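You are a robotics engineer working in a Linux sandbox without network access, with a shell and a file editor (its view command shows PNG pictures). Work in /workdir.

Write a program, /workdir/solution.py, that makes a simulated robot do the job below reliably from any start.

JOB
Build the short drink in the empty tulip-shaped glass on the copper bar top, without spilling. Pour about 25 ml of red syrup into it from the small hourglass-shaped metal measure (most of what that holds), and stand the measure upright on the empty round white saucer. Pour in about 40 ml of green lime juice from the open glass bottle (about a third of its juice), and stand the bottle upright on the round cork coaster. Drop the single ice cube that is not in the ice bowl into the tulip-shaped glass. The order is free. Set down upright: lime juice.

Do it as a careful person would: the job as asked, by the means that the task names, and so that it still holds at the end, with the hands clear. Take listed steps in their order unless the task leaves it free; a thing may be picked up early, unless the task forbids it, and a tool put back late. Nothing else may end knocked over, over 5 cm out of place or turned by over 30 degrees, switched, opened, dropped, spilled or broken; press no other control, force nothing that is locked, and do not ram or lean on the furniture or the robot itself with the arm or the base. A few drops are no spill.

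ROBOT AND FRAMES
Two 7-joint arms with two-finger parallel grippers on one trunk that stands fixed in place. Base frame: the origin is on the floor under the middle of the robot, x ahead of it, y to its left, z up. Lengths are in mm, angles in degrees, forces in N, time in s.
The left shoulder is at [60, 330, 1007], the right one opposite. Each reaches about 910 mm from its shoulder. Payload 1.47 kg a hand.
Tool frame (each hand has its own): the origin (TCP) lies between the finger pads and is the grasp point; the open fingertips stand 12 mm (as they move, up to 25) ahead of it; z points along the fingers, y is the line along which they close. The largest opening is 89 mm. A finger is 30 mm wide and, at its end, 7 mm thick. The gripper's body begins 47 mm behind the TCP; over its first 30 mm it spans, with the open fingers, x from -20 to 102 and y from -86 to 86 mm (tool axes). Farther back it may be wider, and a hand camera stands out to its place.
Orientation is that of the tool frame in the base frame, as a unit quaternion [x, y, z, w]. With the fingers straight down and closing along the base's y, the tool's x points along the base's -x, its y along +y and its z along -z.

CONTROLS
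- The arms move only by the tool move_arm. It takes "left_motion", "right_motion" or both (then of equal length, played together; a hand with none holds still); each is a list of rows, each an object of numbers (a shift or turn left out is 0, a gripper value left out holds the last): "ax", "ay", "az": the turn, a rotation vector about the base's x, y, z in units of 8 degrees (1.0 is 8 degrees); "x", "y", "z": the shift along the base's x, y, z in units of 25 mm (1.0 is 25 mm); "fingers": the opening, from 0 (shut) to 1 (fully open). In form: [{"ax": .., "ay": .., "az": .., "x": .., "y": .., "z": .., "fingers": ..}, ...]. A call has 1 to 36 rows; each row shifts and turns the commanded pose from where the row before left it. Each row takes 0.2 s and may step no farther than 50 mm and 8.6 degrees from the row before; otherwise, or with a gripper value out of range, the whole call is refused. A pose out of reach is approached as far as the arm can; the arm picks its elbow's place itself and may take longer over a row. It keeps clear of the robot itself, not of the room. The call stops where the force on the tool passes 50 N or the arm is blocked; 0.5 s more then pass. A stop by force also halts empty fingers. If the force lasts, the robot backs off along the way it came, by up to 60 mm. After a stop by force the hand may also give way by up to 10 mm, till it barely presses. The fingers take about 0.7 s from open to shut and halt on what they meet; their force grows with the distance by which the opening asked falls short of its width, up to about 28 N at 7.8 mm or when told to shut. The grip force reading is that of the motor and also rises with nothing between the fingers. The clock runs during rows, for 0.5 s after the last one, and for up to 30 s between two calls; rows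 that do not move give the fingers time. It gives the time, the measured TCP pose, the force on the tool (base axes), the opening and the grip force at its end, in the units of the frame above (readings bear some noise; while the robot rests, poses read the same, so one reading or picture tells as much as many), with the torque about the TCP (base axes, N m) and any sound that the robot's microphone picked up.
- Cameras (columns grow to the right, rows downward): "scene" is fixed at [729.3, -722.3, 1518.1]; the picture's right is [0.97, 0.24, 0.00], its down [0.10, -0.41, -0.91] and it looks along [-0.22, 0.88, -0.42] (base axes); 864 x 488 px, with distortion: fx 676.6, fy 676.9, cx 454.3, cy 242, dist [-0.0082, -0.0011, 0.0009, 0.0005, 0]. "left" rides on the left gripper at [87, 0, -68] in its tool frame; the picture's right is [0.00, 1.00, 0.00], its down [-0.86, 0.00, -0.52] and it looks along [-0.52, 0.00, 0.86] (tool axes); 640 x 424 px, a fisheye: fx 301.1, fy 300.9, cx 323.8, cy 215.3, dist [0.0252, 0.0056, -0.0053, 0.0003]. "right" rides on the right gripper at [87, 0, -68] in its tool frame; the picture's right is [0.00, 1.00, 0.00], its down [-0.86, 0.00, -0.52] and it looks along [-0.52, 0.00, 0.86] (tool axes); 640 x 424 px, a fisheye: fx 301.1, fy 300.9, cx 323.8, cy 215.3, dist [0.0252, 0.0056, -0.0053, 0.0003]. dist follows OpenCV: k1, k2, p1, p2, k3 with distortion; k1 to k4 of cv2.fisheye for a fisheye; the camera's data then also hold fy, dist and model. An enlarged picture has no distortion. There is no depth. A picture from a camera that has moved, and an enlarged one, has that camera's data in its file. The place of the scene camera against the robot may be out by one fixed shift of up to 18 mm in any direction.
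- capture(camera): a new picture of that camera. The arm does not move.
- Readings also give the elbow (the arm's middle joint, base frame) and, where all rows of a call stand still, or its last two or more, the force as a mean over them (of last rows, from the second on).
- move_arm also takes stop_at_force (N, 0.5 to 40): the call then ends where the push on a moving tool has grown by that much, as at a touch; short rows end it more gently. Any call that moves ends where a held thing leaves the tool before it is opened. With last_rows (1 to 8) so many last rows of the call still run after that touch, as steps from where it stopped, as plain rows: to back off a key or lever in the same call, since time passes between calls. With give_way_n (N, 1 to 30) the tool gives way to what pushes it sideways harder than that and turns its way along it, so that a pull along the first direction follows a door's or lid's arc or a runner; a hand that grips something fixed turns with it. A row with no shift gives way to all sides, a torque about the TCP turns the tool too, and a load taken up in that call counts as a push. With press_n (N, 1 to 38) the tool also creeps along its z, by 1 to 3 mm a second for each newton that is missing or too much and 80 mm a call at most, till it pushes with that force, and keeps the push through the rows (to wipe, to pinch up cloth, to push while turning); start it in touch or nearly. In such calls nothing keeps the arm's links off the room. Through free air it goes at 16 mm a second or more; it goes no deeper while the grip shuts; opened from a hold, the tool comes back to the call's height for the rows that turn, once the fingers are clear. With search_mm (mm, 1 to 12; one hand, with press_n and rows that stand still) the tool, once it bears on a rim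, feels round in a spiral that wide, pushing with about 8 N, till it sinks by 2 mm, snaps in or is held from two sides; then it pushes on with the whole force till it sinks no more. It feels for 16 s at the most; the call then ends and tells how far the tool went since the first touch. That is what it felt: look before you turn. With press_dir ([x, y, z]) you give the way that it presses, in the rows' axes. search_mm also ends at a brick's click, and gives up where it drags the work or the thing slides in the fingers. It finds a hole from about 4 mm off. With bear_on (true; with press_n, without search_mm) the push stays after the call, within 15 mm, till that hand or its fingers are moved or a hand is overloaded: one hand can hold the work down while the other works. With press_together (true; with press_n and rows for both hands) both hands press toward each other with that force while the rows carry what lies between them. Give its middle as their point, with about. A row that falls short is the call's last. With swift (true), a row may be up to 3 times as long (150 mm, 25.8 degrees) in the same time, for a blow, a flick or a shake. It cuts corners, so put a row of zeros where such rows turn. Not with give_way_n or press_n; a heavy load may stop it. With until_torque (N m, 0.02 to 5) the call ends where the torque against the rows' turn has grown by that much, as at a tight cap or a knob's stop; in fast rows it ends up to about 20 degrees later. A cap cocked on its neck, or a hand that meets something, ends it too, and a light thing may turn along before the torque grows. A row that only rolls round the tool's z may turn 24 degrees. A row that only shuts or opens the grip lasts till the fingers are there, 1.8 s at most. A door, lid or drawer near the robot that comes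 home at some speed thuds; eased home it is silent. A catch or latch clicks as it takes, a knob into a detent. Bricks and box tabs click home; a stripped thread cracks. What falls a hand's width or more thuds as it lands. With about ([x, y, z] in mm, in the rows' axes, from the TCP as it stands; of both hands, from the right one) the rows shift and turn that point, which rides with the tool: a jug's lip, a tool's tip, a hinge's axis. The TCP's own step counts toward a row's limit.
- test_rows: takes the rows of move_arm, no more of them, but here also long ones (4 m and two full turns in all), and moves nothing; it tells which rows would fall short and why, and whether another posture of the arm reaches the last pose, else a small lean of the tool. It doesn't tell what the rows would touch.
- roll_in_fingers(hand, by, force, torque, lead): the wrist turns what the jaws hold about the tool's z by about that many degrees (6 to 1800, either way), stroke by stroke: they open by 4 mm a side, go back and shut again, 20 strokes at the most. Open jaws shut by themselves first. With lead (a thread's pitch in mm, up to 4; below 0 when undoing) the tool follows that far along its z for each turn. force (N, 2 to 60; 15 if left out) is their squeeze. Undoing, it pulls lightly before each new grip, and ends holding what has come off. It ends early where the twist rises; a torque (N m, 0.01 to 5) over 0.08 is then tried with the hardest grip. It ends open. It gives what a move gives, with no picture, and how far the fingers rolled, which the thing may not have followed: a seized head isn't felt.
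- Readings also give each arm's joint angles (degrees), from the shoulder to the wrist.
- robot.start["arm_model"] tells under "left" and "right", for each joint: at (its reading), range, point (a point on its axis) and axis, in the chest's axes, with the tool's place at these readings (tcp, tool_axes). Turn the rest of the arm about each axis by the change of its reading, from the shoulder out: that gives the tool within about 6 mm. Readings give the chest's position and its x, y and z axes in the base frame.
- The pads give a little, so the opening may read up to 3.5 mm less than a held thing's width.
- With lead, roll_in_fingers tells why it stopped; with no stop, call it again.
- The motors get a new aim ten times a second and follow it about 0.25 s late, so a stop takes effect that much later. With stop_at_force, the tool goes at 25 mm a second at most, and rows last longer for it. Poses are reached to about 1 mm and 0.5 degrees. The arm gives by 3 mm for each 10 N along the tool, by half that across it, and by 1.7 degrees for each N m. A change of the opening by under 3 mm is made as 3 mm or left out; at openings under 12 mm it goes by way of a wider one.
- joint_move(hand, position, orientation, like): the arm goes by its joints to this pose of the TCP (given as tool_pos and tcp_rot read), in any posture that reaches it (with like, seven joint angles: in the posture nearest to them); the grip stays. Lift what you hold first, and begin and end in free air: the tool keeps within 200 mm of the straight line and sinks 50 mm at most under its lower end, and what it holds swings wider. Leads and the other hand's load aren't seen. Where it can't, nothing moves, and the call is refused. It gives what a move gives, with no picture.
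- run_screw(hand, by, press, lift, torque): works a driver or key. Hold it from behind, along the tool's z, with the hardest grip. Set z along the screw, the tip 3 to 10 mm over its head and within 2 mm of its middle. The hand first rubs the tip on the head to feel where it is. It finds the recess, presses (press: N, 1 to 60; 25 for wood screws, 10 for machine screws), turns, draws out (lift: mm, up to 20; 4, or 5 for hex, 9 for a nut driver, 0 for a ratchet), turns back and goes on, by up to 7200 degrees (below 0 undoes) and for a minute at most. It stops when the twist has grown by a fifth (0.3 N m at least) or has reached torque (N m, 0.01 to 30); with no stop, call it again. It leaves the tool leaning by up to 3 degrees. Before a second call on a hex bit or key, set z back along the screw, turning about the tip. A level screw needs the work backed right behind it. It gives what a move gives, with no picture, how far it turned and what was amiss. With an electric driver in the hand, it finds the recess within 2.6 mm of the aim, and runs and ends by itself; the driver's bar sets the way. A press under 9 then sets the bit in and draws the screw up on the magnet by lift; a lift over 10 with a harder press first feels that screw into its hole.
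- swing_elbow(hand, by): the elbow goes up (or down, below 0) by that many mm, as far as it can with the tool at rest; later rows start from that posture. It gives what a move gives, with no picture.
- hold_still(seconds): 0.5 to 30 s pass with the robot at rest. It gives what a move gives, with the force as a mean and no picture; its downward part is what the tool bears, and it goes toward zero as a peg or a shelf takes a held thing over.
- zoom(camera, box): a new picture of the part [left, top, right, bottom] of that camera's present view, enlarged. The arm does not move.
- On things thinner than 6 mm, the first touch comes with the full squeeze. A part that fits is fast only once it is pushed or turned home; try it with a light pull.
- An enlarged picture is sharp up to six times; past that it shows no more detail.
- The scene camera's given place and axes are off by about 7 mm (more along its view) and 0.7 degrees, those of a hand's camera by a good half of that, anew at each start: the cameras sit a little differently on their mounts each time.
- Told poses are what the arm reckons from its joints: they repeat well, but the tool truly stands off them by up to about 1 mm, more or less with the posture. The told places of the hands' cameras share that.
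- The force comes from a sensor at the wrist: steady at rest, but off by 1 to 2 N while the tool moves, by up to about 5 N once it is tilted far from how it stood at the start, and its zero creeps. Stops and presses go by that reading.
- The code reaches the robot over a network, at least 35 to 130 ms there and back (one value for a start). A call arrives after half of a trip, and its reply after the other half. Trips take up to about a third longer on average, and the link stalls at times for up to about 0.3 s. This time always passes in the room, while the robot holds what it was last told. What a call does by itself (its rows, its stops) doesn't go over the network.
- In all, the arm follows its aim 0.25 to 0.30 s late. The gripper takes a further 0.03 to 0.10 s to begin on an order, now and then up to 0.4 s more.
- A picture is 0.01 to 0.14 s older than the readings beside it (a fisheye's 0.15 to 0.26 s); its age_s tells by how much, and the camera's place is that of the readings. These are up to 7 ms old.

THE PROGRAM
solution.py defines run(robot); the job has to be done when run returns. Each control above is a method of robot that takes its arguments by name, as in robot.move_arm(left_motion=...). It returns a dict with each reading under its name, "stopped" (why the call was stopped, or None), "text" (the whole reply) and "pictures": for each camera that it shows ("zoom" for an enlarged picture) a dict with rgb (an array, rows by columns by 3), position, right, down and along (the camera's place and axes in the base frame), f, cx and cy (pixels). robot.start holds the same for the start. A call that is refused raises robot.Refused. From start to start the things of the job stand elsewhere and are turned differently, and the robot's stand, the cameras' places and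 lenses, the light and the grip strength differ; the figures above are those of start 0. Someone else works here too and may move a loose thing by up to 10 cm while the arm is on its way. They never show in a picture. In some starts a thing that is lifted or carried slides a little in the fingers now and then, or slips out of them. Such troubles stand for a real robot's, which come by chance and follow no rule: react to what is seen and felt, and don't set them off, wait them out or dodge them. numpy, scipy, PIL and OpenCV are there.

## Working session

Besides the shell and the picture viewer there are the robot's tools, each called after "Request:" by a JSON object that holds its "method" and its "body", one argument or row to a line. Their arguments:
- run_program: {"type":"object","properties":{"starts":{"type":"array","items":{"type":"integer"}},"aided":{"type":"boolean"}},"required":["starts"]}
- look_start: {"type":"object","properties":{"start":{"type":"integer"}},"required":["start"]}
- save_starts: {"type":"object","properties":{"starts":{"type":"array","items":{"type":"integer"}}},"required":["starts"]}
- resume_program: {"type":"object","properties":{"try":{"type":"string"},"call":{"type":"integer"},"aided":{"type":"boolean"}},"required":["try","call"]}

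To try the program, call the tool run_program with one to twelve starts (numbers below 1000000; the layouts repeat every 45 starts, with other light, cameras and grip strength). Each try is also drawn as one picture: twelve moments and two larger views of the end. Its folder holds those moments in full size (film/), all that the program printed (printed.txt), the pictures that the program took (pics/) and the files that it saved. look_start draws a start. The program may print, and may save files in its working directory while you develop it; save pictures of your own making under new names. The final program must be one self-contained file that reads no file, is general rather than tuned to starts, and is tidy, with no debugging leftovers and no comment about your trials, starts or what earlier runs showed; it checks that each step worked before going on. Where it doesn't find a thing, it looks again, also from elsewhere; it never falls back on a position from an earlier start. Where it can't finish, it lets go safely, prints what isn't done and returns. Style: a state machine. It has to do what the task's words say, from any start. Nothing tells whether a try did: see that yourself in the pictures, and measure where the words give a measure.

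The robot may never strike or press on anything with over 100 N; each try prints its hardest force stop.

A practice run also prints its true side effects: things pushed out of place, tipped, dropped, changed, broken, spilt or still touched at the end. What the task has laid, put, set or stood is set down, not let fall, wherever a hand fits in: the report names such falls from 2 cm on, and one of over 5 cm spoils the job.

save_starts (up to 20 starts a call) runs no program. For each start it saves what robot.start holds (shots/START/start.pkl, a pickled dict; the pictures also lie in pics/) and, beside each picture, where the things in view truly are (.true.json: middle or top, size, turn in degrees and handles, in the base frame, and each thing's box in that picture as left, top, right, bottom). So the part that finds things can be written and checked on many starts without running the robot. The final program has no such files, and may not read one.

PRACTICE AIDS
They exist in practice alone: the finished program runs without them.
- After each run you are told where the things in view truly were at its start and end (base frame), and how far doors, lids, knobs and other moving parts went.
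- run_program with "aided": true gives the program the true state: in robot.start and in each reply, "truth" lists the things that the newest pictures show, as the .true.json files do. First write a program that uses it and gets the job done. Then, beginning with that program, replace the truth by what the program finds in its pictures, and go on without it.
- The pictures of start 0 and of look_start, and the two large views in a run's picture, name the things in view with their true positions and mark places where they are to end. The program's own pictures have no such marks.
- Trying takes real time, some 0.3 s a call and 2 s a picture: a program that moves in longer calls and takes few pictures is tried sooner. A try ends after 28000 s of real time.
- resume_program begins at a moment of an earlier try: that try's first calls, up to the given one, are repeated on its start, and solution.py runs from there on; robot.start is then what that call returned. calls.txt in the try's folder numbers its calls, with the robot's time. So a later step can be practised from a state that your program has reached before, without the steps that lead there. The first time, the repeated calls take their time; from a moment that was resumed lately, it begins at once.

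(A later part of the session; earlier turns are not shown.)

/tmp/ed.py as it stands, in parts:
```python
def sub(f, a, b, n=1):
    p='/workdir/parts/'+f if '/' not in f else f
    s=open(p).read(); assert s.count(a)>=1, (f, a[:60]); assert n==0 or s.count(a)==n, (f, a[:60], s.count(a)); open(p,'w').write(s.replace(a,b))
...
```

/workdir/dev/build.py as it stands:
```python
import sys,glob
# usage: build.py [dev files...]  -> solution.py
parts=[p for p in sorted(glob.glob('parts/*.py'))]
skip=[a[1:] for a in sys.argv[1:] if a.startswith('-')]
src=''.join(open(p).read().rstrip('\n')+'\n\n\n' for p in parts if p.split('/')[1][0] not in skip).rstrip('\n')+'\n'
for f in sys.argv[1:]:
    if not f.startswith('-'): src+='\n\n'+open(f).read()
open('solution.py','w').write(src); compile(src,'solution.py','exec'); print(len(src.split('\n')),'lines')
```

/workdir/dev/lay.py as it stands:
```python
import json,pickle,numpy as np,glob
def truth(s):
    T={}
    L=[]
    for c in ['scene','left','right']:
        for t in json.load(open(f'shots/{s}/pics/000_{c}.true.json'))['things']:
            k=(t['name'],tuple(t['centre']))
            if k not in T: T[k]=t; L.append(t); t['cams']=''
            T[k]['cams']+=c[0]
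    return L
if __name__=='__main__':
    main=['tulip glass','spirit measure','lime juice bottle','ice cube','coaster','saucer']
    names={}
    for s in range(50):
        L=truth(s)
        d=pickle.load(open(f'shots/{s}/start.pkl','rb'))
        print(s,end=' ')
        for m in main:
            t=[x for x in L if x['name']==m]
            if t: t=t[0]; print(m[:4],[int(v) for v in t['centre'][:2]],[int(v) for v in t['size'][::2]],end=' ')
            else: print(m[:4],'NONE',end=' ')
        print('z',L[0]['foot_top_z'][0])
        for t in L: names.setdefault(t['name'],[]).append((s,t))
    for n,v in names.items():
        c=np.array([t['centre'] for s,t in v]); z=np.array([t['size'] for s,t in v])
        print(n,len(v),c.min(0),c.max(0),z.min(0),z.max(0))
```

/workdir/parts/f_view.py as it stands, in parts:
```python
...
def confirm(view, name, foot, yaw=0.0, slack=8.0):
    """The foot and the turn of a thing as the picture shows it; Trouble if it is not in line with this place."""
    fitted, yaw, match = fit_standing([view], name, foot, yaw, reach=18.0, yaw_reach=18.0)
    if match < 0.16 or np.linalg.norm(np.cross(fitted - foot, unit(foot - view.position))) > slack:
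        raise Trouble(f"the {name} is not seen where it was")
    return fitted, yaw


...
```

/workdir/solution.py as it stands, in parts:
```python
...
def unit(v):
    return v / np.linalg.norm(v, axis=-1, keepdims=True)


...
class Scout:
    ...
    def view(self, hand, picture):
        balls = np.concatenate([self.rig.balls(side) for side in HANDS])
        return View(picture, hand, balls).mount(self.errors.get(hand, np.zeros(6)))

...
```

```bash
cd /workdir && python3 - <<'E'
exec(open('/tmp/ed.py').read())
sub('f_view.py','''    if match < 0.16 or np.linalg.norm(np.cross(fitted - foot, unit(foot - view.position))) > slack:
''','''    aside = np.linalg.norm(np.cross(fitted - foot, unit(foot - view.position)))
    if match < (0.25 if name == "glass" else 0.16) or aside > slack:
''')
E
awk 'length>120' parts/*.py; python3 dev/build.py && python3 -c "import ast;ast.parse(open('solution.py').read())"; cat parts/d_plan.py | sed -n 1,310p
```

```text
1975 lines
# ---------------------------------------------------------------- planning

LIP_GAP = 9.0           # room kept between the rim of the glass and what is above it
HOVER = 25.0            # height over the support at which carrying starts and ends
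MOVE_COST, POUR_COST = 8.0, 2.0
SHARES = np.linspace(0, 1, 9)[:, None, None]


class Batch(dict):
    """Candidate plans: equally long arrays by name, with the posture "q" and the "cost" so far."""

    def __len__(self):
        return len(self["cost"])

    @classmethod
    def join(cls, batches):
        batches = [batch for batch in batches if len(batch)]
        if not batches:
            return cls(cost=np.zeros(0))
        return cls({name: np.concatenate([batch[name] for batch in batches]) for name in batches[0]})

    def take(self, index):
        return Batch({name: values[index] for name, values in self.items()})

    def best(self, count=1):
        return self.take(np.argsort(self["cost"])[:count])

    def draw(self, count, rng):
        """So many candidates drawn from these, the cheap ones more often."""
        weights = np.exp((self["cost"].min() - self["cost"]) / 1.5)
        return self.take(rng.choice(len(self), count, p=weights / weights.sum()))


def pose_path(keys, counts):
    """Tool paths through key poses (place, orientation), with so many steps from each to the next."""
    places, rots = [], []
    for (p0, r0), (p1, r1), count in zip(keys, keys[1:], counts):
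        s = np.linspace(0, 1, count + 1)[1:, None]
        places.append(p0[:, None] + s * (p1 - p0)[:, None])
        rots.append(turn(s * turn_between(r0, r1)[:, None]) @ r0[:, None])
    return np.concatenate(places, 1), np.concatenate(rots, 1)


def upright_pose(plans, foot, yaw):
    """The tool pose that has the held vessel upright with its foot there."""
    rot = tool_axes(yaw, plans["pitch"])
    return foot - apply(rot, plans["foot"]), rot


def held_points(plans, name, spacing=30.0):
    """Points on the held thing, and as far under it as it may sink, in the tool frame."""
    skin = SHAPES[name].skin(spacing, 8)
    return plans["foot"][:, None] + np.r_[skin, skin[:9] - TASKS[name].sag * UP] @ tool_axes(0.0, plans["pitch"])


def carry_keys(plans, name):
    """Key poses of a carry: the start, over the start, half way, over the end, the end."""
    feet, yaws = np.moveaxis(plans[name + "_feet"], 1, 0), plans[name + "_yaws"].T
    return [upright_pose(plans, foot, yaw) for foot, yaw in zip(feet, yaws)]


def pour_poses(plans, vessel, glass, tilts):
    """Tool poses that tip the vessel about its lip, which stays as low over the glass as it can."""
    shape = SHAPES[vessel]
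    upright = tool_axes(plans["pour_yaw"], plans["pitch"])
    toward = heading(plans["pour_yaw"] + plans["pour_side"])
    lip = plans["foot"] + apply(np.swapaxes(upright, 1, 2), shape.height * UP + shape.rim * toward)
    (hand, radii), skin = hand_balls(plans["width"]), held_points(plans, vessel, 14.0)
    points = np.concatenate([hand, skin], 1) - lip[:, None]
    radii = np.r_[radii, np.zeros(skin.shape[1])] + LIP_GAP
    grid = np.arange(0.0, 106.0, 7.0)

    def tipped(angles):
        return turn(np.asarray(angles)[:, None] * np.cross(UP, toward)[:, None]) @ upright[:, None]

    def short(angles):
        return np.interp(angles, *np.transpose(POURS[vessel].lip_path))[:, None] * toward[:, None]

    def least_height(angle):
        spots = points @ np.swapaxes(tipped([angle])[:, 0], 1, 2) - short([angle])
        beside = np.maximum(np.hypot(spots[..., 0], spots[..., 1]) - SHAPES["glass"].rim, 0)
        lift = np.where(beside < radii, np.sqrt(np.maximum(radii ** 2 - beside ** 2, 0)) - spots[..., 2], 0)
        return np.maximum(lift.max(-1), -spots[:, hand.shape[1]:, 2].min(-1) - 30.0)

    over = np.maximum.accumulate([least_height(angle) for angle in grid[::-1]])[::-1].T
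    weights = np.array([np.interp(tilts, grid, row) for row in np.eye(len(grid))])
    lips = glass + SHAPES["glass"].height * UP - short(tilts) + (over @ weights)[..., None] * UP
    rots = tipped(tilts)
    return lips - apply(rots, lip[:, None]), rots


class Planner:
    """Tries many ways to do a step with one arm and keeps those that get through."""

    def __init__(self, arm, room, effort=1.0, hint=None):
        self.arm, self.rng, self.room, self.effort, self.hint = arm, arm.rng, room, effort, hint

    def count(self, usual):
        return int(usual * self.effort)

    def choose(self, plans, name, drawn, scatter=0.0):
        """Records drawn choices; a third of the candidates stay near the choice of an earlier plan."""
        if self.hint is not None and name in self.hint:
            near = len(drawn) // 3
            noise = self.rng.normal(0, 1, drawn[:near].shape).T * np.linspace(0, 1, near)
            drawn[:near] = self.hint[name][0] + noise.T * scatter
        plans[name] = drawn
        return drawn

    def postures(self, plans, place, rot, room, q=None):
        """Gives each candidate a free posture for its tool pose, near q if given; drops those without one."""
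        near = np.linalg.norm(place - 247.0 * rot[:, :, 2] - self.arm.shoulder, axis=1) < 730.0
        plans = plans.take(near)
        if not len(plans):
            return plans
        seeds = None if q is None else np.tile(q, (len(plans), 1))
        plans["q"], found = self.arm.solve(place[near], rot[near], seeds)
        plans = plans.take(found)
        return plans.take(room.spare(self.arm, plans["q"], plans["opening"]) > 0)

    def trace(self, q, places, rots, opening, room, load):
        """The postures at the ends of tool paths, and the cost of each path: infinite if it is barred."""
        alive, q = np.arange(len(q)), q.copy()
        spare, strain = np.full(len(q), np.inf), np.zeros(len(q))
        for i in range(0, places.shape[1], 3):
            if not len(alive):
                break
            postures, effort = self.arm.follow(q[alive], places[alive, i:i + 3], rots[alive, i:i + 3])
            free = room.spare(self.arm, postures, opening[alive, None], None if load is None else load[alive, None])
            q[alive], strain[alive] = postures[:, -1], np.maximum(strain[alive], effort)
            spare[alive] = np.minimum(spare[alive], free.min(1))
            alive = alive[(spare[alive] > 0) & (strain[alive] < 1)]
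        cost = np.full(len(q), np.inf)
        cost[alive] = 3.0 * np.exp(-spare[alive] / 10.0) + 2.0 * strain[alive] ** 2
        return q, cost

    def along(self, plans, places, rots, opening, room, load=None, keep=None):
        """Moves the candidates along their tool paths; drops those that do not get through.

        With `keep`, so many of the best are tried again with the elbow a little off to either side.
        """
        q, cost = self.trace(plans["q"], places, rots, opening, room, load)
        kept = np.argsort(plans["cost"] + cost)[:np.isfinite(cost).sum()][:keep]
        if keep and len(kept):
            for by in (-3.0, 3.0):
                twin, again = self.trace(self.arm.swung(plans["q"][kept], by), places[kept], rots[kept], opening[kept],
                                         room, None if load is None else load[kept])
                drift = np.linalg.norm(twin - q[kept], axis=1)
                cost[kept] += np.where(np.isfinite(again), 3.0 * np.clip(drift - 0.1, 0, 0.6), 2.5)
        return Batch(plans, q=q, cost=plans["cost"] + cost).take(kept)

    def hand_gaps(self, plans, name, opening, yaw, shifts):
        """The least room that the hand leaves a thing, whose foot is at the origin, over these shifts of the hand."""
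        place, rot = upright_pose(plans, np.zeros(3), yaw)
        hand, radii = hand_balls(opening)
        spots = place[:, None] + hand @ np.swapaxes(rot, 1, 2)
        gaps = (SHAPES[name].distance(np.zeros(3), spots + shift[:, None], hollow=name == "glass") for shift in shifts)
        return np.min([(gap - radii).min(1) for gap in gaps], 0) - 3.0

    def hand_fits(self, place, rot, opening, room):
        """Which of these tool poses leave the hand room and are not plainly out of reach."""
        hand, radii = hand_balls(opening)
        fits = (room.distance(place[:, None] + hand @ np.swapaxes(rot, 1, 2)) - radii).min(1) > 4.0
        return fits & (np.linalg.norm(place - 247.0 * rot[:, :, 2] - self.arm.shoulder, axis=1) < 724.0)

    def grasps(self, name, for_task):
        """Ways to take hold of a thing and to lift it."""
        return Batch.join([self.grasps_with(name, grip) for grip in TASKS[name].grips if grip.suits or not for_task])

    def grasps_with(self, name, grip):
        count, foot, room = self.count(8000), self.room.things[name], self.room.without(name)
        lowest, pitch, ahead, opening, slope = (self.rng.uniform(*span, count) for span in
                                                (grip.lowest, grip.pitch, grip.ahead, grip.opening, (0, 90)))
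        up = tool_axes(0.0, pitch)[:, 2]
        height = lowest + np.minimum(15.0 / (up[:, 0] + 1e-6), (fingertip(grip.width) - ahead) / (1e-6 - up[:, 2]))
        yaw = bearing(foot - self.arm.shoulder) + self.rng.uniform(-1, 1, count) * (105.0 + 0.8 * pitch)
        if name == "cube":
            yaw = self.room.cube_yaw + 90.0 * np.round((yaw - self.room.cube_yaw) / 90.0)
            slope = np.maximum(slope, 50.0)
        plans = Batch(cost=(ahead - grip.ahead[0]) / 12.0 + np.interp(pitch, grip.pitch, grip.cost), pitch=pitch,
                      opening=opening, width=np.full(count, grip.width), grasp_yaw=yaw,
                      foot=ahead[:, None] * UP - height[:, None] * up,
                      way_in=-(70.0 + 0.3 * slope)[:, None] * heading(yaw, slope))
        gap = self.hand_gaps(plans, name, opening, yaw, SHARES * plans["way_in"])
        plans["cost"] += 1.5 * np.exp(-gap / 3.0)
        plans = plans.take((gap > 0) & self.hand_fits(*upright_pose(plans, foot, yaw), opening, room))
        if not len(plans):
            return plans
        plans = plans.draw(min(self.count(2000), 10 * len(plans)), self.rng)
        plans = self.postures(plans, *upright_pose(plans, foot, plans["grasp_yaw"]), room)
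        if not len(plans):
            return plans
        plans["grasp_q"] = plans["q"]
        place, rot = upright_pose(plans, foot, plans["grasp_yaw"])
        path = pose_path([(place, rot), (place + plans["way_in"], rot)], [6])
        plans = self.along(plans, *path, plans["opening"], room, keep=600)
        plans["ready_q"], plans["q"] = plans["q"], plans["grasp_q"]
        plans["cost"] += self.arm.cramp(plans["ready_q"])
        return self.lifts(plans.take(self.arm.cramp(plans["ready_q"]) < 2.0), name)

    def approaches(self, plans, name, q):
        """Checks a planned grasp, and the lift after it, from the posture that the arm really has."""
        place, rot = upright_pose(plans, self.room.things[name], plans["grasp_yaw"])
        path = pose_path([(place + plans["way_in"], rot), (place, rot)], [6])
        plans = Batch(plans, q=np.tile(q, (len(plans), 1)), cost=np.zeros(len(plans)))
        return self.lifts(self.along(plans, *path, plans["opening"], self.room.without(name)), name)

    def lifts(self, plans, name):
        plans["at"], plans["yaw"] = np.tile(self.room.things[name] + HOVER * UP, (len(plans), 1)), plans["grasp_yaw"]
        place, rot = upright_pose(plans, plans["at"], plans["yaw"])
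        return self.along(plans, place[:, None], rot[:, None], plans["width"], self.room.without(name))

    def carry(self, plans, step, name, end, end_yaw):
        """Adds a way to carry the thing upright: up, across and down to the foot place `end`."""
        count, start, start_yaw = len(plans), plans["at"], plans["yaw"]
        level = self.choose(plans, step + "_level", self.rng.choice([0.0, 135.0, 195.0, 230.0], count), 15.0)
        pulls = self.rng.choice([0.0, 0.0, 0.0, 30.0, 70.0, 140.0], (count, 2))
        pulls = self.choose(plans, step + "_pulls", pulls, 10.0)
        veers = self.choose(plans, step + "_veers", self.rng.normal(0, 25, (count, 2)), 8.0)
        ends = np.stack([start, end], 1)
        vias = ends + pulls[..., None] * heading(bearing(self.arm.shoulder - ends) + veers)
        vias[..., 2] = np.maximum(level + TABLE, ends[..., 2].max(1))[:, None]
        plans[step + "_feet"] = np.stack([start, vias[:, 0], vias.mean(1), vias[:, 1], end], 1)
        plans[step + "_yaws"] = start_yaw[:, None] + (end_yaw - start_yaw)[:, None] * [0.0, 0.0, 0.5, 1.0, 1.0]
        plans["at"], plans["yaw"] = end, end_yaw
        plans["cost"] += np.abs(pulls).sum(1) / 500.0 + np.abs(end_yaw - start_yaw) / 200.0 + level / 1000.0
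        return self.along(plans, *pose_path(carry_keys(plans, step), [6, 9, 9, 6]), plans["width"],
                          self.room.without(name), held_points(plans, name), keep=100)

    def pours(self, plans, name):
        """Adds ways to bring the held vessel to the glass, tip it and right it again."""
        if not len(plans):
            return plans
        count, glass = self.count(900), self.room.things["glass"]
        plans = plans.draw(count, self.rng)
        yaw = self.choose(plans, "pour_yaw", bearing(glass - self.arm.shoulder) + self.rng.uniform(-80, 80, count), 8.0)
        plans["pour_yaw"] = plans["yaw"] + wrap(yaw - plans["yaw"])
        sides = POURS[name].sides
        plans["cost"] += [sides[side] for side in self.choose(plans, "pour_side", self.rng.choice(list(sides), count))]
        place, rot = pour_poses(plans, name, glass, [0.0, POURS[name].most_tilt])
        plans["pour_at"] = place[:, 0] + apply(rot[:, 0], plans["foot"])
        plans = plans.take(self.hand_fits(place[:, 1], rot[:, 1], plans["width"], self.room.without(name, "glass")))
        if not len(plans):
            return plans
        return self.tips(self.carry(plans, "pour", name, plans["pour_at"], plans["pour_yaw"]), name)

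    def tips(self, plans, name):
        if not len(plans):
            return plans
        plans["pour_q"] = plans["q"]
        path = pour_poses(plans, name, self.room.things["glass"], np.linspace(0, POURS[name].most_tilt, 13)[1:])
        room = self.room.without(name, "glass")
        plans = self.along(plans, *path, plans["width"], room, held_points(plans, name), keep=100)
        plans["q"] = plans["pour_q"]
        return plans

    def set_downs(self, plans, name, spot=None):
        """Adds ways to carry the thing to its stand, or else to a spot, and to draw the hand back there."""
        if not len(plans):
            return plans
        count, task = self.count(1500), TASKS[name]
        plans = plans.draw(count, self.rng)
        middle = self.room.things[task.stand] if spot is None else spot
        outward = bearing(middle - self.arm.shoulder)
        swing = self.rng.uniform(-1, 1, count) * self.rng.choice([12.0, 40.0, 110.0], count)
        yaw = plans["yaw"] + wrap(self.choose(plans, "stand_yaw", outward + swing, 6.0) - plans["yaw"])
        slope = np.clip(self.choose(plans, "out_slope", self.rng.uniform(0, 90, count), 8.0), 0, 90)
        short = self.choose(plans, "short", self.rng.choice([0.0, task.stand_slack], count)) * (spot is None)
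        height = self.rng.uniform(*task.stand_heights, count) * (spot is None)
        plans["stand_yaw"], plans["stand_at"] = yaw, middle - short[:, None] * heading(outward) + height[:, None] * UP
        if name == "cube" and spot is None:
            plans["way_out"], plans["release"] = np.tile(60.0 * UP, (count, 1)), plans["width"] + 8.0
            way = height[:, None] * UP + SHARES * plans["way_out"]
            gap = self.hand_gaps(plans, task.stand, plans["release"], yaw, way)
            plans["cost"] += (height - task.stand_heights[0]) / 8.0
        else:
            plans["way_out"], plans["release"] = -(70.0 + 0.3 * slope)[:, None] * heading(yaw, slope), plans["opening"]
            gap = self.hand_gaps(plans, name, plans["release"], yaw, SHARES * plans["way_out"])
        plans["cost"] += short / 5.0 + 1.5 * np.exp(-gap / 3.0)
        room = self.room.without(name, task.stand) if spot is None else self.room.without(name)
        fits = self.hand_fits(*upright_pose(plans, plans["stand_at"], yaw), plans["release"], room)
        plans = plans.take((gap > 0) & fits)
        if not len(plans):
            return plans
        over = plans["stand_at"].copy()
        top = middle[2] + SHAPES[task.stand].height * (spot is None)
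        over[:, 2] = np.maximum(over[:, 2] + HOVER, top + max(task.sag + 6.0, 16.0))
        plans = self.carry(plans, "stand", name, over, plans["stand_yaw"])
        if not len(plans):
            return plans
        place, rot = upright_pose(plans, plans["stand_at"], plans["stand_yaw"])
        path = pose_path([(place + HOVER * UP, rot), (place, rot), (place + plans["way_out"], rot)], [2, 4])
        return self.along(plans, *path, plans["release"], room, keep=40)


def parking_spots(room, count):
    """Free spots on the bar top, well apart, where a thing can be stood for a while."""
    places = np.array(list(room.things.values()))
    low, high = places.min(0), places.max(0)
    grid = on_table(np.stack(np.meshgrid(np.arange(low[0], min(high[0], 790.0), 10.0),
                                         np.arange(low[1] - 40.0, high[1] + 40.0, 10.0)), -1).reshape(-1, 2))
    fixed = room.without(*TASKS)
    free = np.min([fixed.distance(grid + height * UP) for height in (4.0, 18.0, 80.0)], 0)
    merit = np.minimum(fixed.distance(grid + 70.0 * UP), 105.0) - np.abs(grid[:, 0] - 560.0) / 10.0
    merit[free < 55.0] = -np.inf
    spots = []
    while len(spots) < count and np.isfinite(merit.max()):
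        spots.append(grid[np.argmax(merit)])
        merit[np.linalg.norm(grid - spots[-1], axis=1) < 90.0] = -np.inf
    return spots
```

```bash
cd /workdir && python3 dev/build.py && cp solution.py dev/solution_clean_v3.py && rm -rf /tmp/parts_v3 && cp -r parts /tmp/parts_v3
```

```text
1975 lines
```

Request:
{"method": "run_program", "body": {
  "starts": [210,173,174,175,176,177,178,179,180,181]
}}

```text
start 210: the program ran to its end; ended at 570 s after 343 calls; force stops 0; side effects: none; picture: runs/072_start210/film.png
truly, at the start (base frame, mm): spirit measure middle [426.0, 130.0, 984.0], turned -171.0 degrees; tulip glass middle [526.0, 117.0, 995.0], turned -86.0 degrees; saucer middle [720.0, 226.0, 950.0], turned -99.0 degrees; lime juice bottle middle [469.0, 219.0, 1025.0], turned -14.0 degrees; coaster middle [867.0, -33.0, 943.0], turned -70.0 degrees; ice cube middle [415.0, -105.0, 952.0], turned -44.0 degrees; mint sprig middle [438.0, 390.0, 1106.0], turned 64.0 degrees; long mocktail middle [438.0, 390.0, 1018.0], turned 90.0 degrees; nozzle cap middle [525.0, -288.0, 1113.0], turned 90.0 degrees; juice cup middle [472.0, -182.0, 975.0], turned 90.0 degrees; bottle cap middle [406.0, 516.0, 1106.0], turned 100.0 degrees; nozzle cap middle [489.0, 486.0, 1113.0], turned 90.0 degrees; hibiscus syrup bottle middle [525.0, -288.0, 1021.0], turned 90.0 degrees; tin lid middle [666.0, -156.0, 1085.0], turned 118.0 degrees; cocktail strainer middle [418.0, -271.0, 947.0], turned 90.0 degrees; tea syrup bottle middle [489.0, 486.0, 1021.0], turned 90.0 degrees
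truly, at the end (base frame, mm): spirit measure middle [717.0, 227.0, 990.0], turned -175.0 degrees; tulip glass middle [526.0, 117.0, 995.0], turned -86.0 degrees; saucer middle [720.0, 226.0, 950.0], turned -99.0 degrees; lime juice bottle middle [869.0, -33.0, 1030.0], turned -42.0 degrees; coaster middle [867.0, -33.0, 943.0], turned -70.0 degrees; ice cube middle [526.0, 121.0, 972.0], turned -35.0 degrees; bottle cap middle [406.0, 516.0, 1106.0], turned 100.0 degrees; nozzle cap middle [489.0, 486.0, 1113.0], turned 90.0 degrees; tea carafe middle [460.0, -660.0, 1065.0], turned 90.0 degrees; tin lid middle [627.0, 485.0, 1085.0], turned 59.0 degrees; steel straw middle [435.0, -780.0, 1043.0], turned 108.0 degrees; mint sprig middle [438.0, 390.0, 1106.0], turned 64.0 degrees; shaker top middle [450.0, -535.0, 1004.0], turned 90.0 degrees; highball glass middle [630.0, -635.0, 1018.0], turned 90.0 degrees; tea syrup bottle middle [489.0, 486.0, 1021.0], turned 90.0 degrees; glass bottle middle [406.0, 516.0, 1025.0], turned 100.0 degrees
truly, parts that move: tea cupboard drawer slides from 0 (shut) to 475 (open) mm: 0 at the start, 0 to 0 on the way, 0 at the end
Setback in state TAKE: no free way in to the cube.

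start 173: the program ran to its end; ended at 426 s after 239 calls; force stops 0; side effects: none; picture: runs/072_start173/film.png
truly, at the start (base frame, mm): spirit measure middle [500.0, 312.0, 984.0], turned 105.0 degrees; tulip glass middle [554.0, 26.0, 995.0], turned -125.0 degrees; saucer middle [857.0, 338.0, 950.0], turned -103.0 degrees; lime juice bottle middle [435.0, 83.0, 1025.0], turned 103.0 degrees; coaster middle [862.0, 80.0, 943.0], turned -158.0 degrees; ice cube middle [531.0, 227.0, 952.0], turned -24.0 degrees; mint sprig middle [438.0, 390.0, 1106.0], turned 64.0 degrees; long mocktail middle [438.0, 390.0, 1018.0], turned 90.0 degrees; nozzle cap middle [525.0, -288.0, 1113.0], turned 90.0 degrees; bottle cap middle [406.0, 516.0, 1106.0], turned 100.0 degrees; juice cup middle [472.0, -182.0, 975.0], turned 90.0 degrees; nozzle cap middle [489.0, 486.0, 1113.0], turned 90.0 degrees; hibiscus syrup bottle middle [525.0, -288.0, 1021.0], turned 90.0 degrees; cocktail strainer middle [418.0, -271.0, 947.0], turned 90.0 degrees; glass bottle middle [406.0, 516.0, 1025.0], turned 100.0 degrees; tea syrup bottle middle [489.0, 486.0, 1021.0], turned 90.0 degrees
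truly, at the end (base frame, mm): spirit measure middle [853.0, 337.0, 990.0], turned 92.0 degrees; tulip glass middle [554.0, 26.0, 995.0], turned -125.0 degrees; saucer middle [857.0, 338.0, 950.0], turned -103.0 degrees; lime juice bottle middle [863.0, 82.0, 1030.0], turned 36.0 degrees; coaster middle [861.0, 80.0, 943.0], turned -158.0 degrees; bottle cap middle [406.0, 516.0, 1106.0], turned 100.0 degrees; nozzle cap middle [489.0, 486.0, 1113.0], turned 90.0 degrees; tea carafe middle [460.0, -660.0, 1065.0], turned 90.0 degrees; tin lid middle [627.0, 485.0, 1085.0], turned 59.0 degrees; steel straw middle [435.0, -780.0, 1043.0], turned 108.0 degrees; steel straw middle [440.0, -788.0, 1043.0], turned -38.0 degrees; steel straw middle [415.0, -810.0, 1044.0], turned -144.0 degrees; mint sprig middle [438.0, 390.0, 1106.0], turned 64.0 degrees; shaker top middle [450.0, -535.0, 1004.0], turned 90.0 degrees; highball glass middle [630.0, -635.0, 1018.0], turned 90.0 degrees; tea syrup bottle middle [489.0, 486.0, 1021.0], turned 90.0 degrees

start 174: the program ran to its end; ended at 412 s after 244 calls; force stops 0; side effects: none; picture: runs/072_start174/film.png
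truly, at the start (base frame, mm): spirit measure middle [562.0, 125.0, 984.0], turned 19.0 degrees; tulip glass middle [465.0, -8.0, 995.0], turned -21.0 degrees; saucer middle [830.0, 259.0, 950.0], turned 77.0 degrees; lime juice bottle middle [483.0, 264.0, 1025.0], turned 108.0 degrees; coaster middle [810.0, 2.0, 943.0], turned -104.0 degrees; ice cube middle [424.0, 127.0, 952.0], turned -11.0 degrees; mint sprig middle [438.0, 390.0, 1106.0], turned 64.0 degrees; nozzle cap middle [525.0, -288.0, 1113.0], turned 90.0 degrees; juice cup middle [472.0, -182.0, 975.0], turned 90.0 degrees; long mocktail middle [438.0, 390.0, 1018.0], turned 90.0 degrees; bottle cap middle [406.0, 516.0, 1106.0], turned 100.0 degrees; tin lid middle [666.0, -156.0, 1085.0], turned 118.0 degrees; nozzle cap middle [489.0, 486.0, 1113.0], turned 90.0 degrees; hibiscus syrup bottle middle [525.0, -288.0, 1021.0], turned 90.0 degrees; tea tin middle [666.0, -156.0, 1015.0], turned 118.0 degrees; cocktail strainer middle [418.0, -271.0, 947.0], turned 90.0 degrees
truly, at the end (base frame, mm): spirit measure middle [823.0, 254.0, 990.0], turned 67.0 degrees; tulip glass middle [465.0, -8.0, 995.0], turned -21.0 degrees; saucer middle [830.0, 259.0, 950.0], turned 77.0 degrees; lime juice bottle middle [808.0, 3.0, 1030.0], turned 81.0 degrees; coaster middle [810.0, 2.0, 943.0], turned -104.0 degrees; bottle cap middle [406.0, 516.0, 1106.0], turned 100.0 degrees; nozzle cap middle [489.0, 486.0, 1113.0], turned 90.0 degrees; tea carafe middle [460.0, -660.0, 1065.0], turned 90.0 degrees; tin lid middle [627.0, 485.0, 1085.0], turned 59.0 degrees; steel straw middle [435.0, -780.0, 1043.0], turned 108.0 degrees; steel straw middle [440.0, -788.0, 1043.0], turned -38.0 degrees; steel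 straw middle [415.0, -810.0, 1044.0], turned -144.0 degrees; mint sprig middle [438.0, 390.0, 1106.0], turned 64.0 degrees; shaker top middle [450.0, -535.0, 1004.0], turned 90.0 degrees; highball glass middle [630.0, -635.0, 1018.0], turned 90.0 degrees; tea syrup bottle middle [489.0, 486.0, 1021.0], turned 90.0 degrees
truly, parts that move: tea cupboard drawer slides from 0 (shut) to 475 (open) mm: 0 at the start, 0 to 0 on the way, 0 at the end

start 175: the program ran to its end; ended at 412 s after 231 calls; force stops 0; side effects: none; picture: runs/072_start175/film.png
truly, at the start (base frame, mm): spirit measure middle [752.0, 43.0, 984.0], turned 30.0 degrees; tulip glass middle [555.0, 39.0, 995.0], turned -111.0 degrees; saucer middle [922.0, 270.0, 950.0], turned -116.0 degrees; lime juice bottle middle [409.0, -4.0, 1025.0], turned 107.0 degrees; coaster middle [684.0, 199.0, 943.0], turned -8.0 degrees; ice cube middle [528.0, -52.0, 952.0], turned 31.0 degrees; mint sprig middle [438.0, 390.0, 1106.0], turned 64.0 degrees; nozzle cap middle [525.0, -288.0, 1113.0], turned 90.0 degrees; long mocktail middle [438.0, 390.0, 1018.0], turned 90.0 degrees; juice cup middle [472.0, -182.0, 975.0], turned 90.0 degrees; bottle cap middle [406.0, 516.0, 1106.0], turned 100.0 degrees; nozzle cap middle [489.0, 486.0, 1113.0], turned 90.0 degrees; hibiscus syrup bottle middle [525.0, -288.0, 1021.0], turned 90.0 degrees; cocktail strainer middle [418.0, -271.0, 947.0], turned 90.0 degrees; tin lid middle [666.0, -156.0, 1085.0], turned 118.0 degrees; tea syrup bottle middle [489.0, 486.0, 1021.0], turned 90.0 degrees
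truly, at the end (base frame, mm): spirit measure middle [917.0, 269.0, 990.0], turned 103.0 degrees; tulip glass middle [555.0, 39.0, 995.0], turned -111.0 degrees; saucer middle [922.0, 270.0, 950.0], turned -116.0 degrees; lime juice bottle middle [686.0, 200.0, 1030.0], turned 120.0 degrees; coaster middle [683.0, 199.0, 943.0], turned -8.0 degrees; bottle cap middle [406.0, 516.0, 1106.0], turned 100.0 degrees; nozzle cap middle [489.0, 486.0, 1113.0], turned 90.0 degrees; tea carafe middle [460.0, -660.0, 1065.0], turned 90.0 degrees; tin lid middle [627.0, 485.0, 1085.0], turned 59.0 degrees; steel straw middle [435.0, -780.0, 1043.0], turned 108.0 degrees; steel straw middle [440.0, -788.0, 1043.0], turned -38.0 degrees; steel straw middle [415.0, -810.0, 1044.0], turned -144.0 degrees; mint sprig middle [438.0, 390.0, 1106.0], turned 64.0 degrees; shaker top middle [450.0, -535.0, 1004.0], turned 90.0 degrees; highball glass middle [630.0, -635.0, 1018.0], turned 90.0 degrees; tea syrup bottle middle [489.0, 486.0, 1021.0], turned 90.0 degrees

start 176: the program ran to its end; ended at 424 s after 235 calls; force stops 0; side effects: none; picture: runs/072_start176/film.png
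truly, at the start (base frame, mm): spirit measure middle [425.0, -29.0, 984.0], turned 48.0 degrees; tulip glass middle [541.0, 46.0, 995.0], turned 170.0 degrees; saucer middle [898.0, 150.0, 950.0], turned 81.0 degrees; lime juice bottle middle [599.0, 348.0, 1025.0], turned 135.0 degrees; coaster middle [824.0, -29.0, 943.0], turned -161.0 degrees; ice cube middle [473.0, 169.0, 952.0], turned -19.0 degrees; mint sprig middle [438.0, 390.0, 1106.0], turned 64.0 degrees; long mocktail middle [438.0, 390.0, 1018.0], turned 90.0 degrees; nozzle cap middle [525.0, -288.0, 1113.0], turned 90.0 degrees; bottle cap middle [406.0, 516.0, 1106.0], turned 100.0 degrees; nozzle cap middle [489.0, 486.0, 1113.0], turned 90.0 degrees; juice cup middle [472.0, -182.0, 975.0], turned 90.0 degrees; hibiscus syrup bottle middle [525.0, -288.0, 1021.0], turned 90.0 degrees; cocktail strainer middle [418.0, -271.0, 947.0], turned 90.0 degrees; glass bottle middle [406.0, 516.0, 1025.0], turned 100.0 degrees; tea syrup bottle middle [489.0, 486.0, 1021.0], turned 90.0 degrees
truly, at the end (base frame, mm): spirit measure middle [898.0, 150.0, 990.0], turned 96.0 degrees; tulip glass middle [541.0, 46.0, 995.0], turned 170.0 degrees; saucer middle [898.0, 150.0, 950.0], turned 81.0 degrees; lime juice bottle middle [822.0, -26.0, 1030.0], turned 17.0 degrees; coaster middle [823.0, -29.0, 943.0], turned -161.0 degrees; bottle cap middle [406.0, 516.0, 1106.0], turned 100.0 degrees; nozzle cap middle [489.0, 486.0, 1113.0], turned 90.0 degrees; tea carafe middle [460.0, -660.0, 1065.0], turned 90.0 degrees; tin lid middle [627.0, 485.0, 1085.0], turned 59.0 degrees; steel straw middle [435.0, -780.0, 1043.0], turned 108.0 degrees; steel straw middle [440.0, -788.0, 1043.0], turned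 -38.0 degrees; steel straw middle [415.0, -810.0, 1044.0], turned -144.0 degrees; mint sprig middle [438.0, 390.0, 1106.0], turned 64.0 degrees; shaker top middle [450.0, -535.0, 1004.0], turned 90.0 degrees; highball glass middle [630.0, -635.0, 1018.0], turned 90.0 degrees; tea syrup bottle middle [489.0, 486.0, 1021.0], turned 90.0 degrees

start 177: the program ran to its end; ended at 576 s after 334 calls; force stops 0; side effects: none; picture: runs/072_start177/film.png
truly, at the start (base frame, mm): spirit measure middle [724.0, 227.0, 984.0], turned -94.0 degrees; tulip glass middle [388.0, -77.0, 995.0], turned -85.0 degrees; saucer middle [863.0, 325.0, 950.0], turned 85.0 degrees; lime juice bottle middle [583.0, 344.0, 1025.0], turned -1.0 degrees; coaster middle [588.0, 215.0, 943.0], turned -48.0 degrees; ice cube middle [476.0, 39.0, 952.0], turned -113.0 degrees; mint sprig middle [438.0, 390.0, 1106.0], turned 64.0 degrees; bottle cap middle [406.0, 516.0, 1106.0], turned 100.0 degrees; long mocktail middle [438.0, 390.0, 1018.0], turned 90.0 degrees; nozzle cap middle [489.0, 486.0, 1113.0], turned 90.0 degrees; nozzle cap middle [525.0, -288.0, 1113.0], turned 90.0 degrees; juice cup middle [472.0, -182.0, 975.0], turned 90.0 degrees; glass bottle middle [406.0, 516.0, 1025.0], turned 100.0 degrees; tea syrup bottle middle [489.0, 486.0, 1021.0], turned 90.0 degrees; hibiscus syrup bottle middle [525.0, -288.0, 1021.0], turned 90.0 degrees; tin lid middle [666.0, -156.0, 1085.0], turned 118.0 degrees
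truly, at the end (base frame, mm): spirit measure middle [858.0, 322.0, 990.0], turned -103.0 degrees; tulip glass middle [388.0, -77.0, 995.0], turned -85.0 degrees; saucer middle [863.0, 325.0, 950.0], turned 85.0 degrees; lime juice bottle middle [586.0, 216.0, 1030.0], turned -83.0 degrees; coaster middle [588.0, 215.0, 943.0], turned -48.0 degrees; bottle cap middle [406.0, 516.0, 1106.0], turned 100.0 degrees; nozzle cap middle [489.0, 486.0, 1113.0], turned 90.0 degrees; tea carafe middle [460.0, -660.0, 1065.0], turned 90.0 degrees; tin lid middle [627.0, 485.0, 1085.0], turned 59.0 degrees; steel straw middle [435.0, -780.0, 1043.0], turned 108.0 degrees; steel straw middle [440.0, -788.0, 1043.0], turned -38.0 degrees; steel straw middle [414.0, -810.0, 1044.0], turned -144.0 degrees; mint sprig middle [438.0, 390.0, 1106.0], turned 64.0 degrees; shaker top middle [450.0, -535.0, 1004.0], turned 90.0 degrees; highball glass middle [630.0, -635.0, 1018.0], turned 90.0 degrees; tea syrup bottle middle [489.0, 486.0, 1021.0], turned 90.0 degrees
Setback in state STAND: the bottle is not seen where it was.

start 178: the program ran to its end; ended at 652 s after 373 calls; force stops 0; side effects: none; picture: runs/072_start178/film.png
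truly, at the start (base frame, mm): spirit measure middle [620.0, 327.0, 984.0], turned -132.0 degrees; tulip glass middle [501.0, -67.0, 995.0], turned -27.0 degrees; saucer middle [850.0, 202.0, 950.0], turned -47.0 degrees; lime juice bottle middle [549.0, 222.0, 1025.0], turned 168.0 degrees; coaster middle [677.0, 3.0, 943.0], turned -57.0 degrees; ice cube middle [494.0, 44.0, 952.0], turned 45.0 degrees; mint sprig middle [438.0, 390.0, 1106.0], turned 64.0 degrees; nozzle cap middle [525.0, -288.0, 1113.0], turned 90.0 degrees; juice cup middle [472.0, -182.0, 975.0], turned 90.0 degrees; tin lid middle [666.0, -156.0, 1085.0], turned 118.0 degrees; hibiscus syrup bottle middle [525.0, -288.0, 1021.0], turned 90.0 degrees; long mocktail middle [438.0, 390.0, 1018.0], turned 90.0 degrees; cocktail strainer middle [418.0, -271.0, 947.0], turned 90.0 degrees; bottle cap middle [406.0, 516.0, 1106.0], turned 100.0 degrees; nozzle cap middle [489.0, 486.0, 1113.0], turned 90.0 degrees
truly, at the end (base frame, mm): spirit measure middle [850.0, 203.0, 990.0], turned -112.0 degrees; tulip glass middle [501.0, -67.0, 995.0], turned -27.0 degrees; saucer middle [850.0, 202.0, 950.0], turned -47.0 degrees; lime juice bottle middle [679.0, 2.0, 1030.0], turned 116.0 degrees; coaster middle [677.0, 3.0, 943.0], turned -57.0 degrees; ice cube middle [494.0, -74.0, 972.0], turned 129.0 degrees; bottle cap middle [406.0, 516.0, 1106.0], turned 100.0 degrees; nozzle cap middle [489.0, 486.0, 1113.0], turned 90.0 degrees; tea carafe middle [460.0, -660.0, 1065.0], turned 90.0 degrees; tin lid middle [627.0, 485.0, 1085.0], turned 59.0 degrees; steel straw middle [435.0, -780.0, 1043.0], turned 108.0 degrees; steel straw middle [440.0, -788.0, 1043.0], turned -38.0 degrees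; steel straw middle [414.0, -810.0, 1044.0], turned -144.0 degrees; mint sprig middle [438.0, 390.0, 1106.0], turned 64.0 degrees; shaker top middle [450.0, -535.0, 1004.0], turned 90.0 degrees; highball glass middle [630.0, -635.0, 1018.0], turned 90.0 degrees
Setback in state TAKE: no free way in to the measure.

start 179: the program ran to its end; ended at 436 s after 249 calls; force stops 0; side effects: none; picture: runs/072_start179/film.png
truly, at the start (base frame, mm): spirit measure middle [516.0, 224.0, 984.0], turned -25.0 degrees; tulip glass middle [520.0, 117.0, 995.0], turned 106.0 degrees; saucer middle [834.0, 357.0, 950.0], turned 29.0 degrees; lime juice bottle middle [417.0, 221.0, 1025.0], turned 73.0 degrees; coaster middle [841.0, 50.0, 943.0], turned -100.0 degrees; ice cube middle [515.0, -89.0, 952.0], turned -175.0 degrees; mint sprig middle [438.0, 390.0, 1106.0], turned 64.0 degrees; long mocktail middle [438.0, 390.0, 1018.0], turned 90.0 degrees; bottle cap middle [406.0, 516.0, 1106.0], turned 100.0 degrees; nozzle cap middle [489.0, 486.0, 1113.0], turned 90.0 degrees; nozzle cap middle [525.0, -288.0, 1113.0], turned 90.0 degrees; juice cup middle [472.0, -182.0, 975.0], turned 90.0 degrees; glass bottle middle [406.0, 516.0, 1025.0], turned 100.0 degrees; tea syrup bottle middle [489.0, 486.0, 1021.0], turned 90.0 degrees; hibiscus syrup bottle middle [525.0, -288.0, 1021.0], turned 90.0 degrees; tin lid middle [666.0, -156.0, 1085.0], turned 118.0 degrees
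truly, at the end (base frame, mm): spirit measure middle [836.0, 360.0, 990.0], turned 123.0 degrees; tulip glass middle [520.0, 117.0, 995.0], turned 106.0 degrees; saucer middle [834.0, 357.0, 950.0], turned 29.0 degrees; lime juice bottle middle [841.0, 52.0, 1030.0], turned 43.0 degrees; coaster middle [841.0, 50.0, 943.0], turned -100.0 degrees; ice cube middle [517.0, 112.0, 971.0], turned -153.0 degrees; bottle cap middle [406.0, 516.0, 1106.0], turned 100.0 degrees; nozzle cap middle [489.0, 486.0, 1113.0], turned 90.0 degrees; tea carafe middle [460.0, -660.0, 1065.0], turned 90.0 degrees; tin lid middle [627.0, 485.0, 1085.0], turned 59.0 degrees; steel straw middle [435.0, -780.0, 1043.0], turned 108.0 degrees; steel straw middle [440.0, -788.0, 1043.0], turned -38.0 degrees; steel straw middle [415.0, -810.0, 1044.0], turned -144.0 degrees; mint sprig middle [438.0, 390.0, 1106.0], turned 64.0 degrees; shaker top middle [450.0, -535.0, 1004.0], turned 90.0 degrees; highball glass middle [630.0, -635.0, 1018.0], turned 90.0 degrees

start 180: the program ran to its end; ended at 424 s after 251 calls; force stops 0; side effects: none; picture: runs/072_start180/film.png
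truly, at the start (base frame, mm): spirit measure middle [508.0, 177.0, 984.0], turned 177.0 degrees; tulip glass middle [387.0, 43.0, 995.0], turned -2.0 degrees; saucer middle [849.0, 90.0, 950.0], turned -63.0 degrees; lime juice bottle middle [420.0, 165.0, 1025.0], turned -62.0 degrees; coaster middle [606.0, 126.0, 943.0], turned -75.0 degrees; ice cube middle [435.0, -62.0, 952.0], turned 4.0 degrees; mint sprig middle [438.0, 390.0, 1106.0], turned 64.0 degrees; long mocktail middle [438.0, 390.0, 1018.0], turned 90.0 degrees; nozzle cap middle [525.0, -288.0, 1113.0], turned 90.0 degrees; juice cup middle [472.0, -182.0, 975.0], turned 90.0 degrees; bottle cap middle [406.0, 516.0, 1106.0], turned 100.0 degrees; nozzle cap middle [489.0, 486.0, 1113.0], turned 90.0 degrees; hibiscus syrup bottle middle [525.0, -288.0, 1021.0], turned 90.0 degrees; cocktail strainer middle [418.0, -271.0, 947.0], turned 90.0 degrees; tin lid middle [666.0, -156.0, 1085.0], turned 118.0 degrees; tea syrup bottle middle [489.0, 486.0, 1021.0], turned 90.0 degrees
truly, at the end (base frame, mm): spirit measure middle [848.0, 92.0, 990.0], turned 87.0 degrees; tulip glass middle [387.0, 43.0, 995.0], turned -2.0 degrees; saucer middle [849.0, 90.0, 950.0], turned -63.0 degrees; lime juice bottle middle [608.0, 125.0, 1030.0], turned -80.0 degrees; coaster middle [606.0, 126.0, 943.0], turned -75.0 degrees; bottle cap middle [406.0, 516.0, 1106.0], turned 100.0 degrees; nozzle cap middle [489.0, 486.0, 1113.0], turned 90.0 degrees; tea carafe middle [460.0, -660.0, 1065.0], turned 90.0 degrees; tin lid middle [627.0, 485.0, 1085.0], turned 59.0 degrees; steel straw middle [435.0, -780.0, 1043.0], turned 108.0 degrees; steel straw middle [440.0, -788.0, 1043.0], turned -38.0 degrees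; steel straw middle [415.0, -810.0, 1044.0], turned -144.0 degrees; mint sprig middle [438.0, 390.0, 1106.0], turned 64.0 degrees; shaker top middle [450.0, -535.0, 1004.0], turned 90.0 degrees; highball glass middle [630.0, -635.0, 1018.0], turned 90.0 degrees; tea syrup bottle middle [489.0, 486.0, 1021.0], turned 90.0 degrees

start 181: the program ran to its end; ended at 752 s after 448 calls; force stops 0; side effects: none; picture: runs/072_start181/film.png
truly, at the start (base frame, mm): spirit measure middle [456.0, 192.0, 984.0], turned -145.0 degrees; tulip glass middle [492.0, -54.0, 995.0], turned 11.0 degrees; saucer middle [869.0, 243.0, 950.0], turned 94.0 degrees; lime juice bottle middle [563.0, 307.0, 1025.0], turned 102.0 degrees; coaster middle [659.0, 160.0, 943.0], turned 73.0 degrees; ice cube middle [532.0, 47.0, 952.0], turned 57.0 degrees; mint sprig middle [438.0, 390.0, 1106.0], turned 64.0 degrees; long mocktail middle [438.0, 390.0, 1018.0], turned 90.0 degrees; nozzle cap middle [525.0, -288.0, 1113.0], turned 90.0 degrees; juice cup middle [472.0, -182.0, 975.0], turned 90.0 degrees; bottle cap middle [406.0, 516.0, 1106.0], turned 100.0 degrees; nozzle cap middle [489.0, 486.0, 1113.0], turned 90.0 degrees; hibiscus syrup bottle middle [525.0, -288.0, 1021.0], turned 90.0 degrees; tin lid middle [666.0, -156.0, 1085.0], turned 118.0 degrees; cocktail strainer middle [418.0, -271.0, 947.0], turned 90.0 degrees; tea syrup bottle middle [489.0, 486.0, 1021.0], turned 90.0 degrees
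truly, at the end (base frame, mm): spirit measure middle [869.0, 244.0, 990.0], turned -160.0 degrees; tulip glass middle [492.0, -54.0, 995.0], turned 11.0 degrees; saucer middle [869.0, 243.0, 950.0], turned 94.0 degrees; lime juice bottle middle [659.0, 159.0, 1030.0], turned 26.0 degrees; coaster middle [659.0, 160.0, 943.0], turned 73.0 degrees; bottle cap middle [406.0, 516.0, 1106.0], turned 100.0 degrees; nozzle cap middle [489.0, 486.0, 1113.0], turned 90.0 degrees; tea carafe middle [460.0, -660.0, 1065.0], turned 90.0 degrees; steel straw middle [435.0, -780.0, 1043.0], turned 108.0 degrees; tin lid middle [627.0, 485.0, 1085.0], turned 59.0 degrees; steel straw middle [440.0, -788.0, 1043.0], turned -38.0 degrees; steel straw middle [415.0, -810.0, 1044.0], turned -144.0 degrees; mint sprig middle [438.0, 390.0, 1106.0], turned 64.0 degrees; shaker top middle [450.0, -535.0, 1004.0], turned 90.0 degrees; highball glass middle [630.0, -635.0, 1018.0], turned 90.0 degrees; tea syrup bottle middle [489.0, 486.0, 1021.0], turned 90.0 degrees
Setback in state POUR: the bottle has sunk in the fingers.
Setback in state STAND: the bottle is not seen where it was.
```

```bash
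cd /workdir && export OMP_NUM_THREADS=1 OPENBLAS_NUM_THREADS=1 && python3 dev/verify.py 072
```

```text
173 syrup 0.0->20.1 mm: 25 | juice 20.1->34.6 mm: 0 0 24 32 44 | total 69
174 syrup 0.0->21.5 mm: 29 | juice 20.6->35.0 mm: 0 6 19 34 44 | total 70
175 syrup 0.0->19.3 mm: 23 | juice 20.0->32.0 mm: 0 7 26 37 | total 62
176 syrup 0.0->20.5 mm: 26 | juice 20.3->34.3 mm: 0 13 24 33 43 | total 68
177 syrup 0.0->20.6 mm: 26 | juice 20.1->33.0 mm: 0 0 17 33 40 | total 65
178 syrup 0.0->19.8 mm: 24 | juice 18.9->32.2 mm: 0 0 17 33 41 | total 62
179 syrup 0.0->19.6 mm: 23 | juice 19.7->32.9 mm: 0 7 26 35 41 | total 64
180 syrup 0.0->19.8 mm: 24 | juice 19.4->33.5 mm: 0 4 23 36 43 | total 66
181 syrup 0.0->17.9 mm: 19 | juice 19.6->32.9 mm: 0 7 22 33 41 | total 64
210 syrup 0.0->20.4 mm: 26 | juice 19.6->32.7 mm: 0 3 26 35 40 | total 64
```

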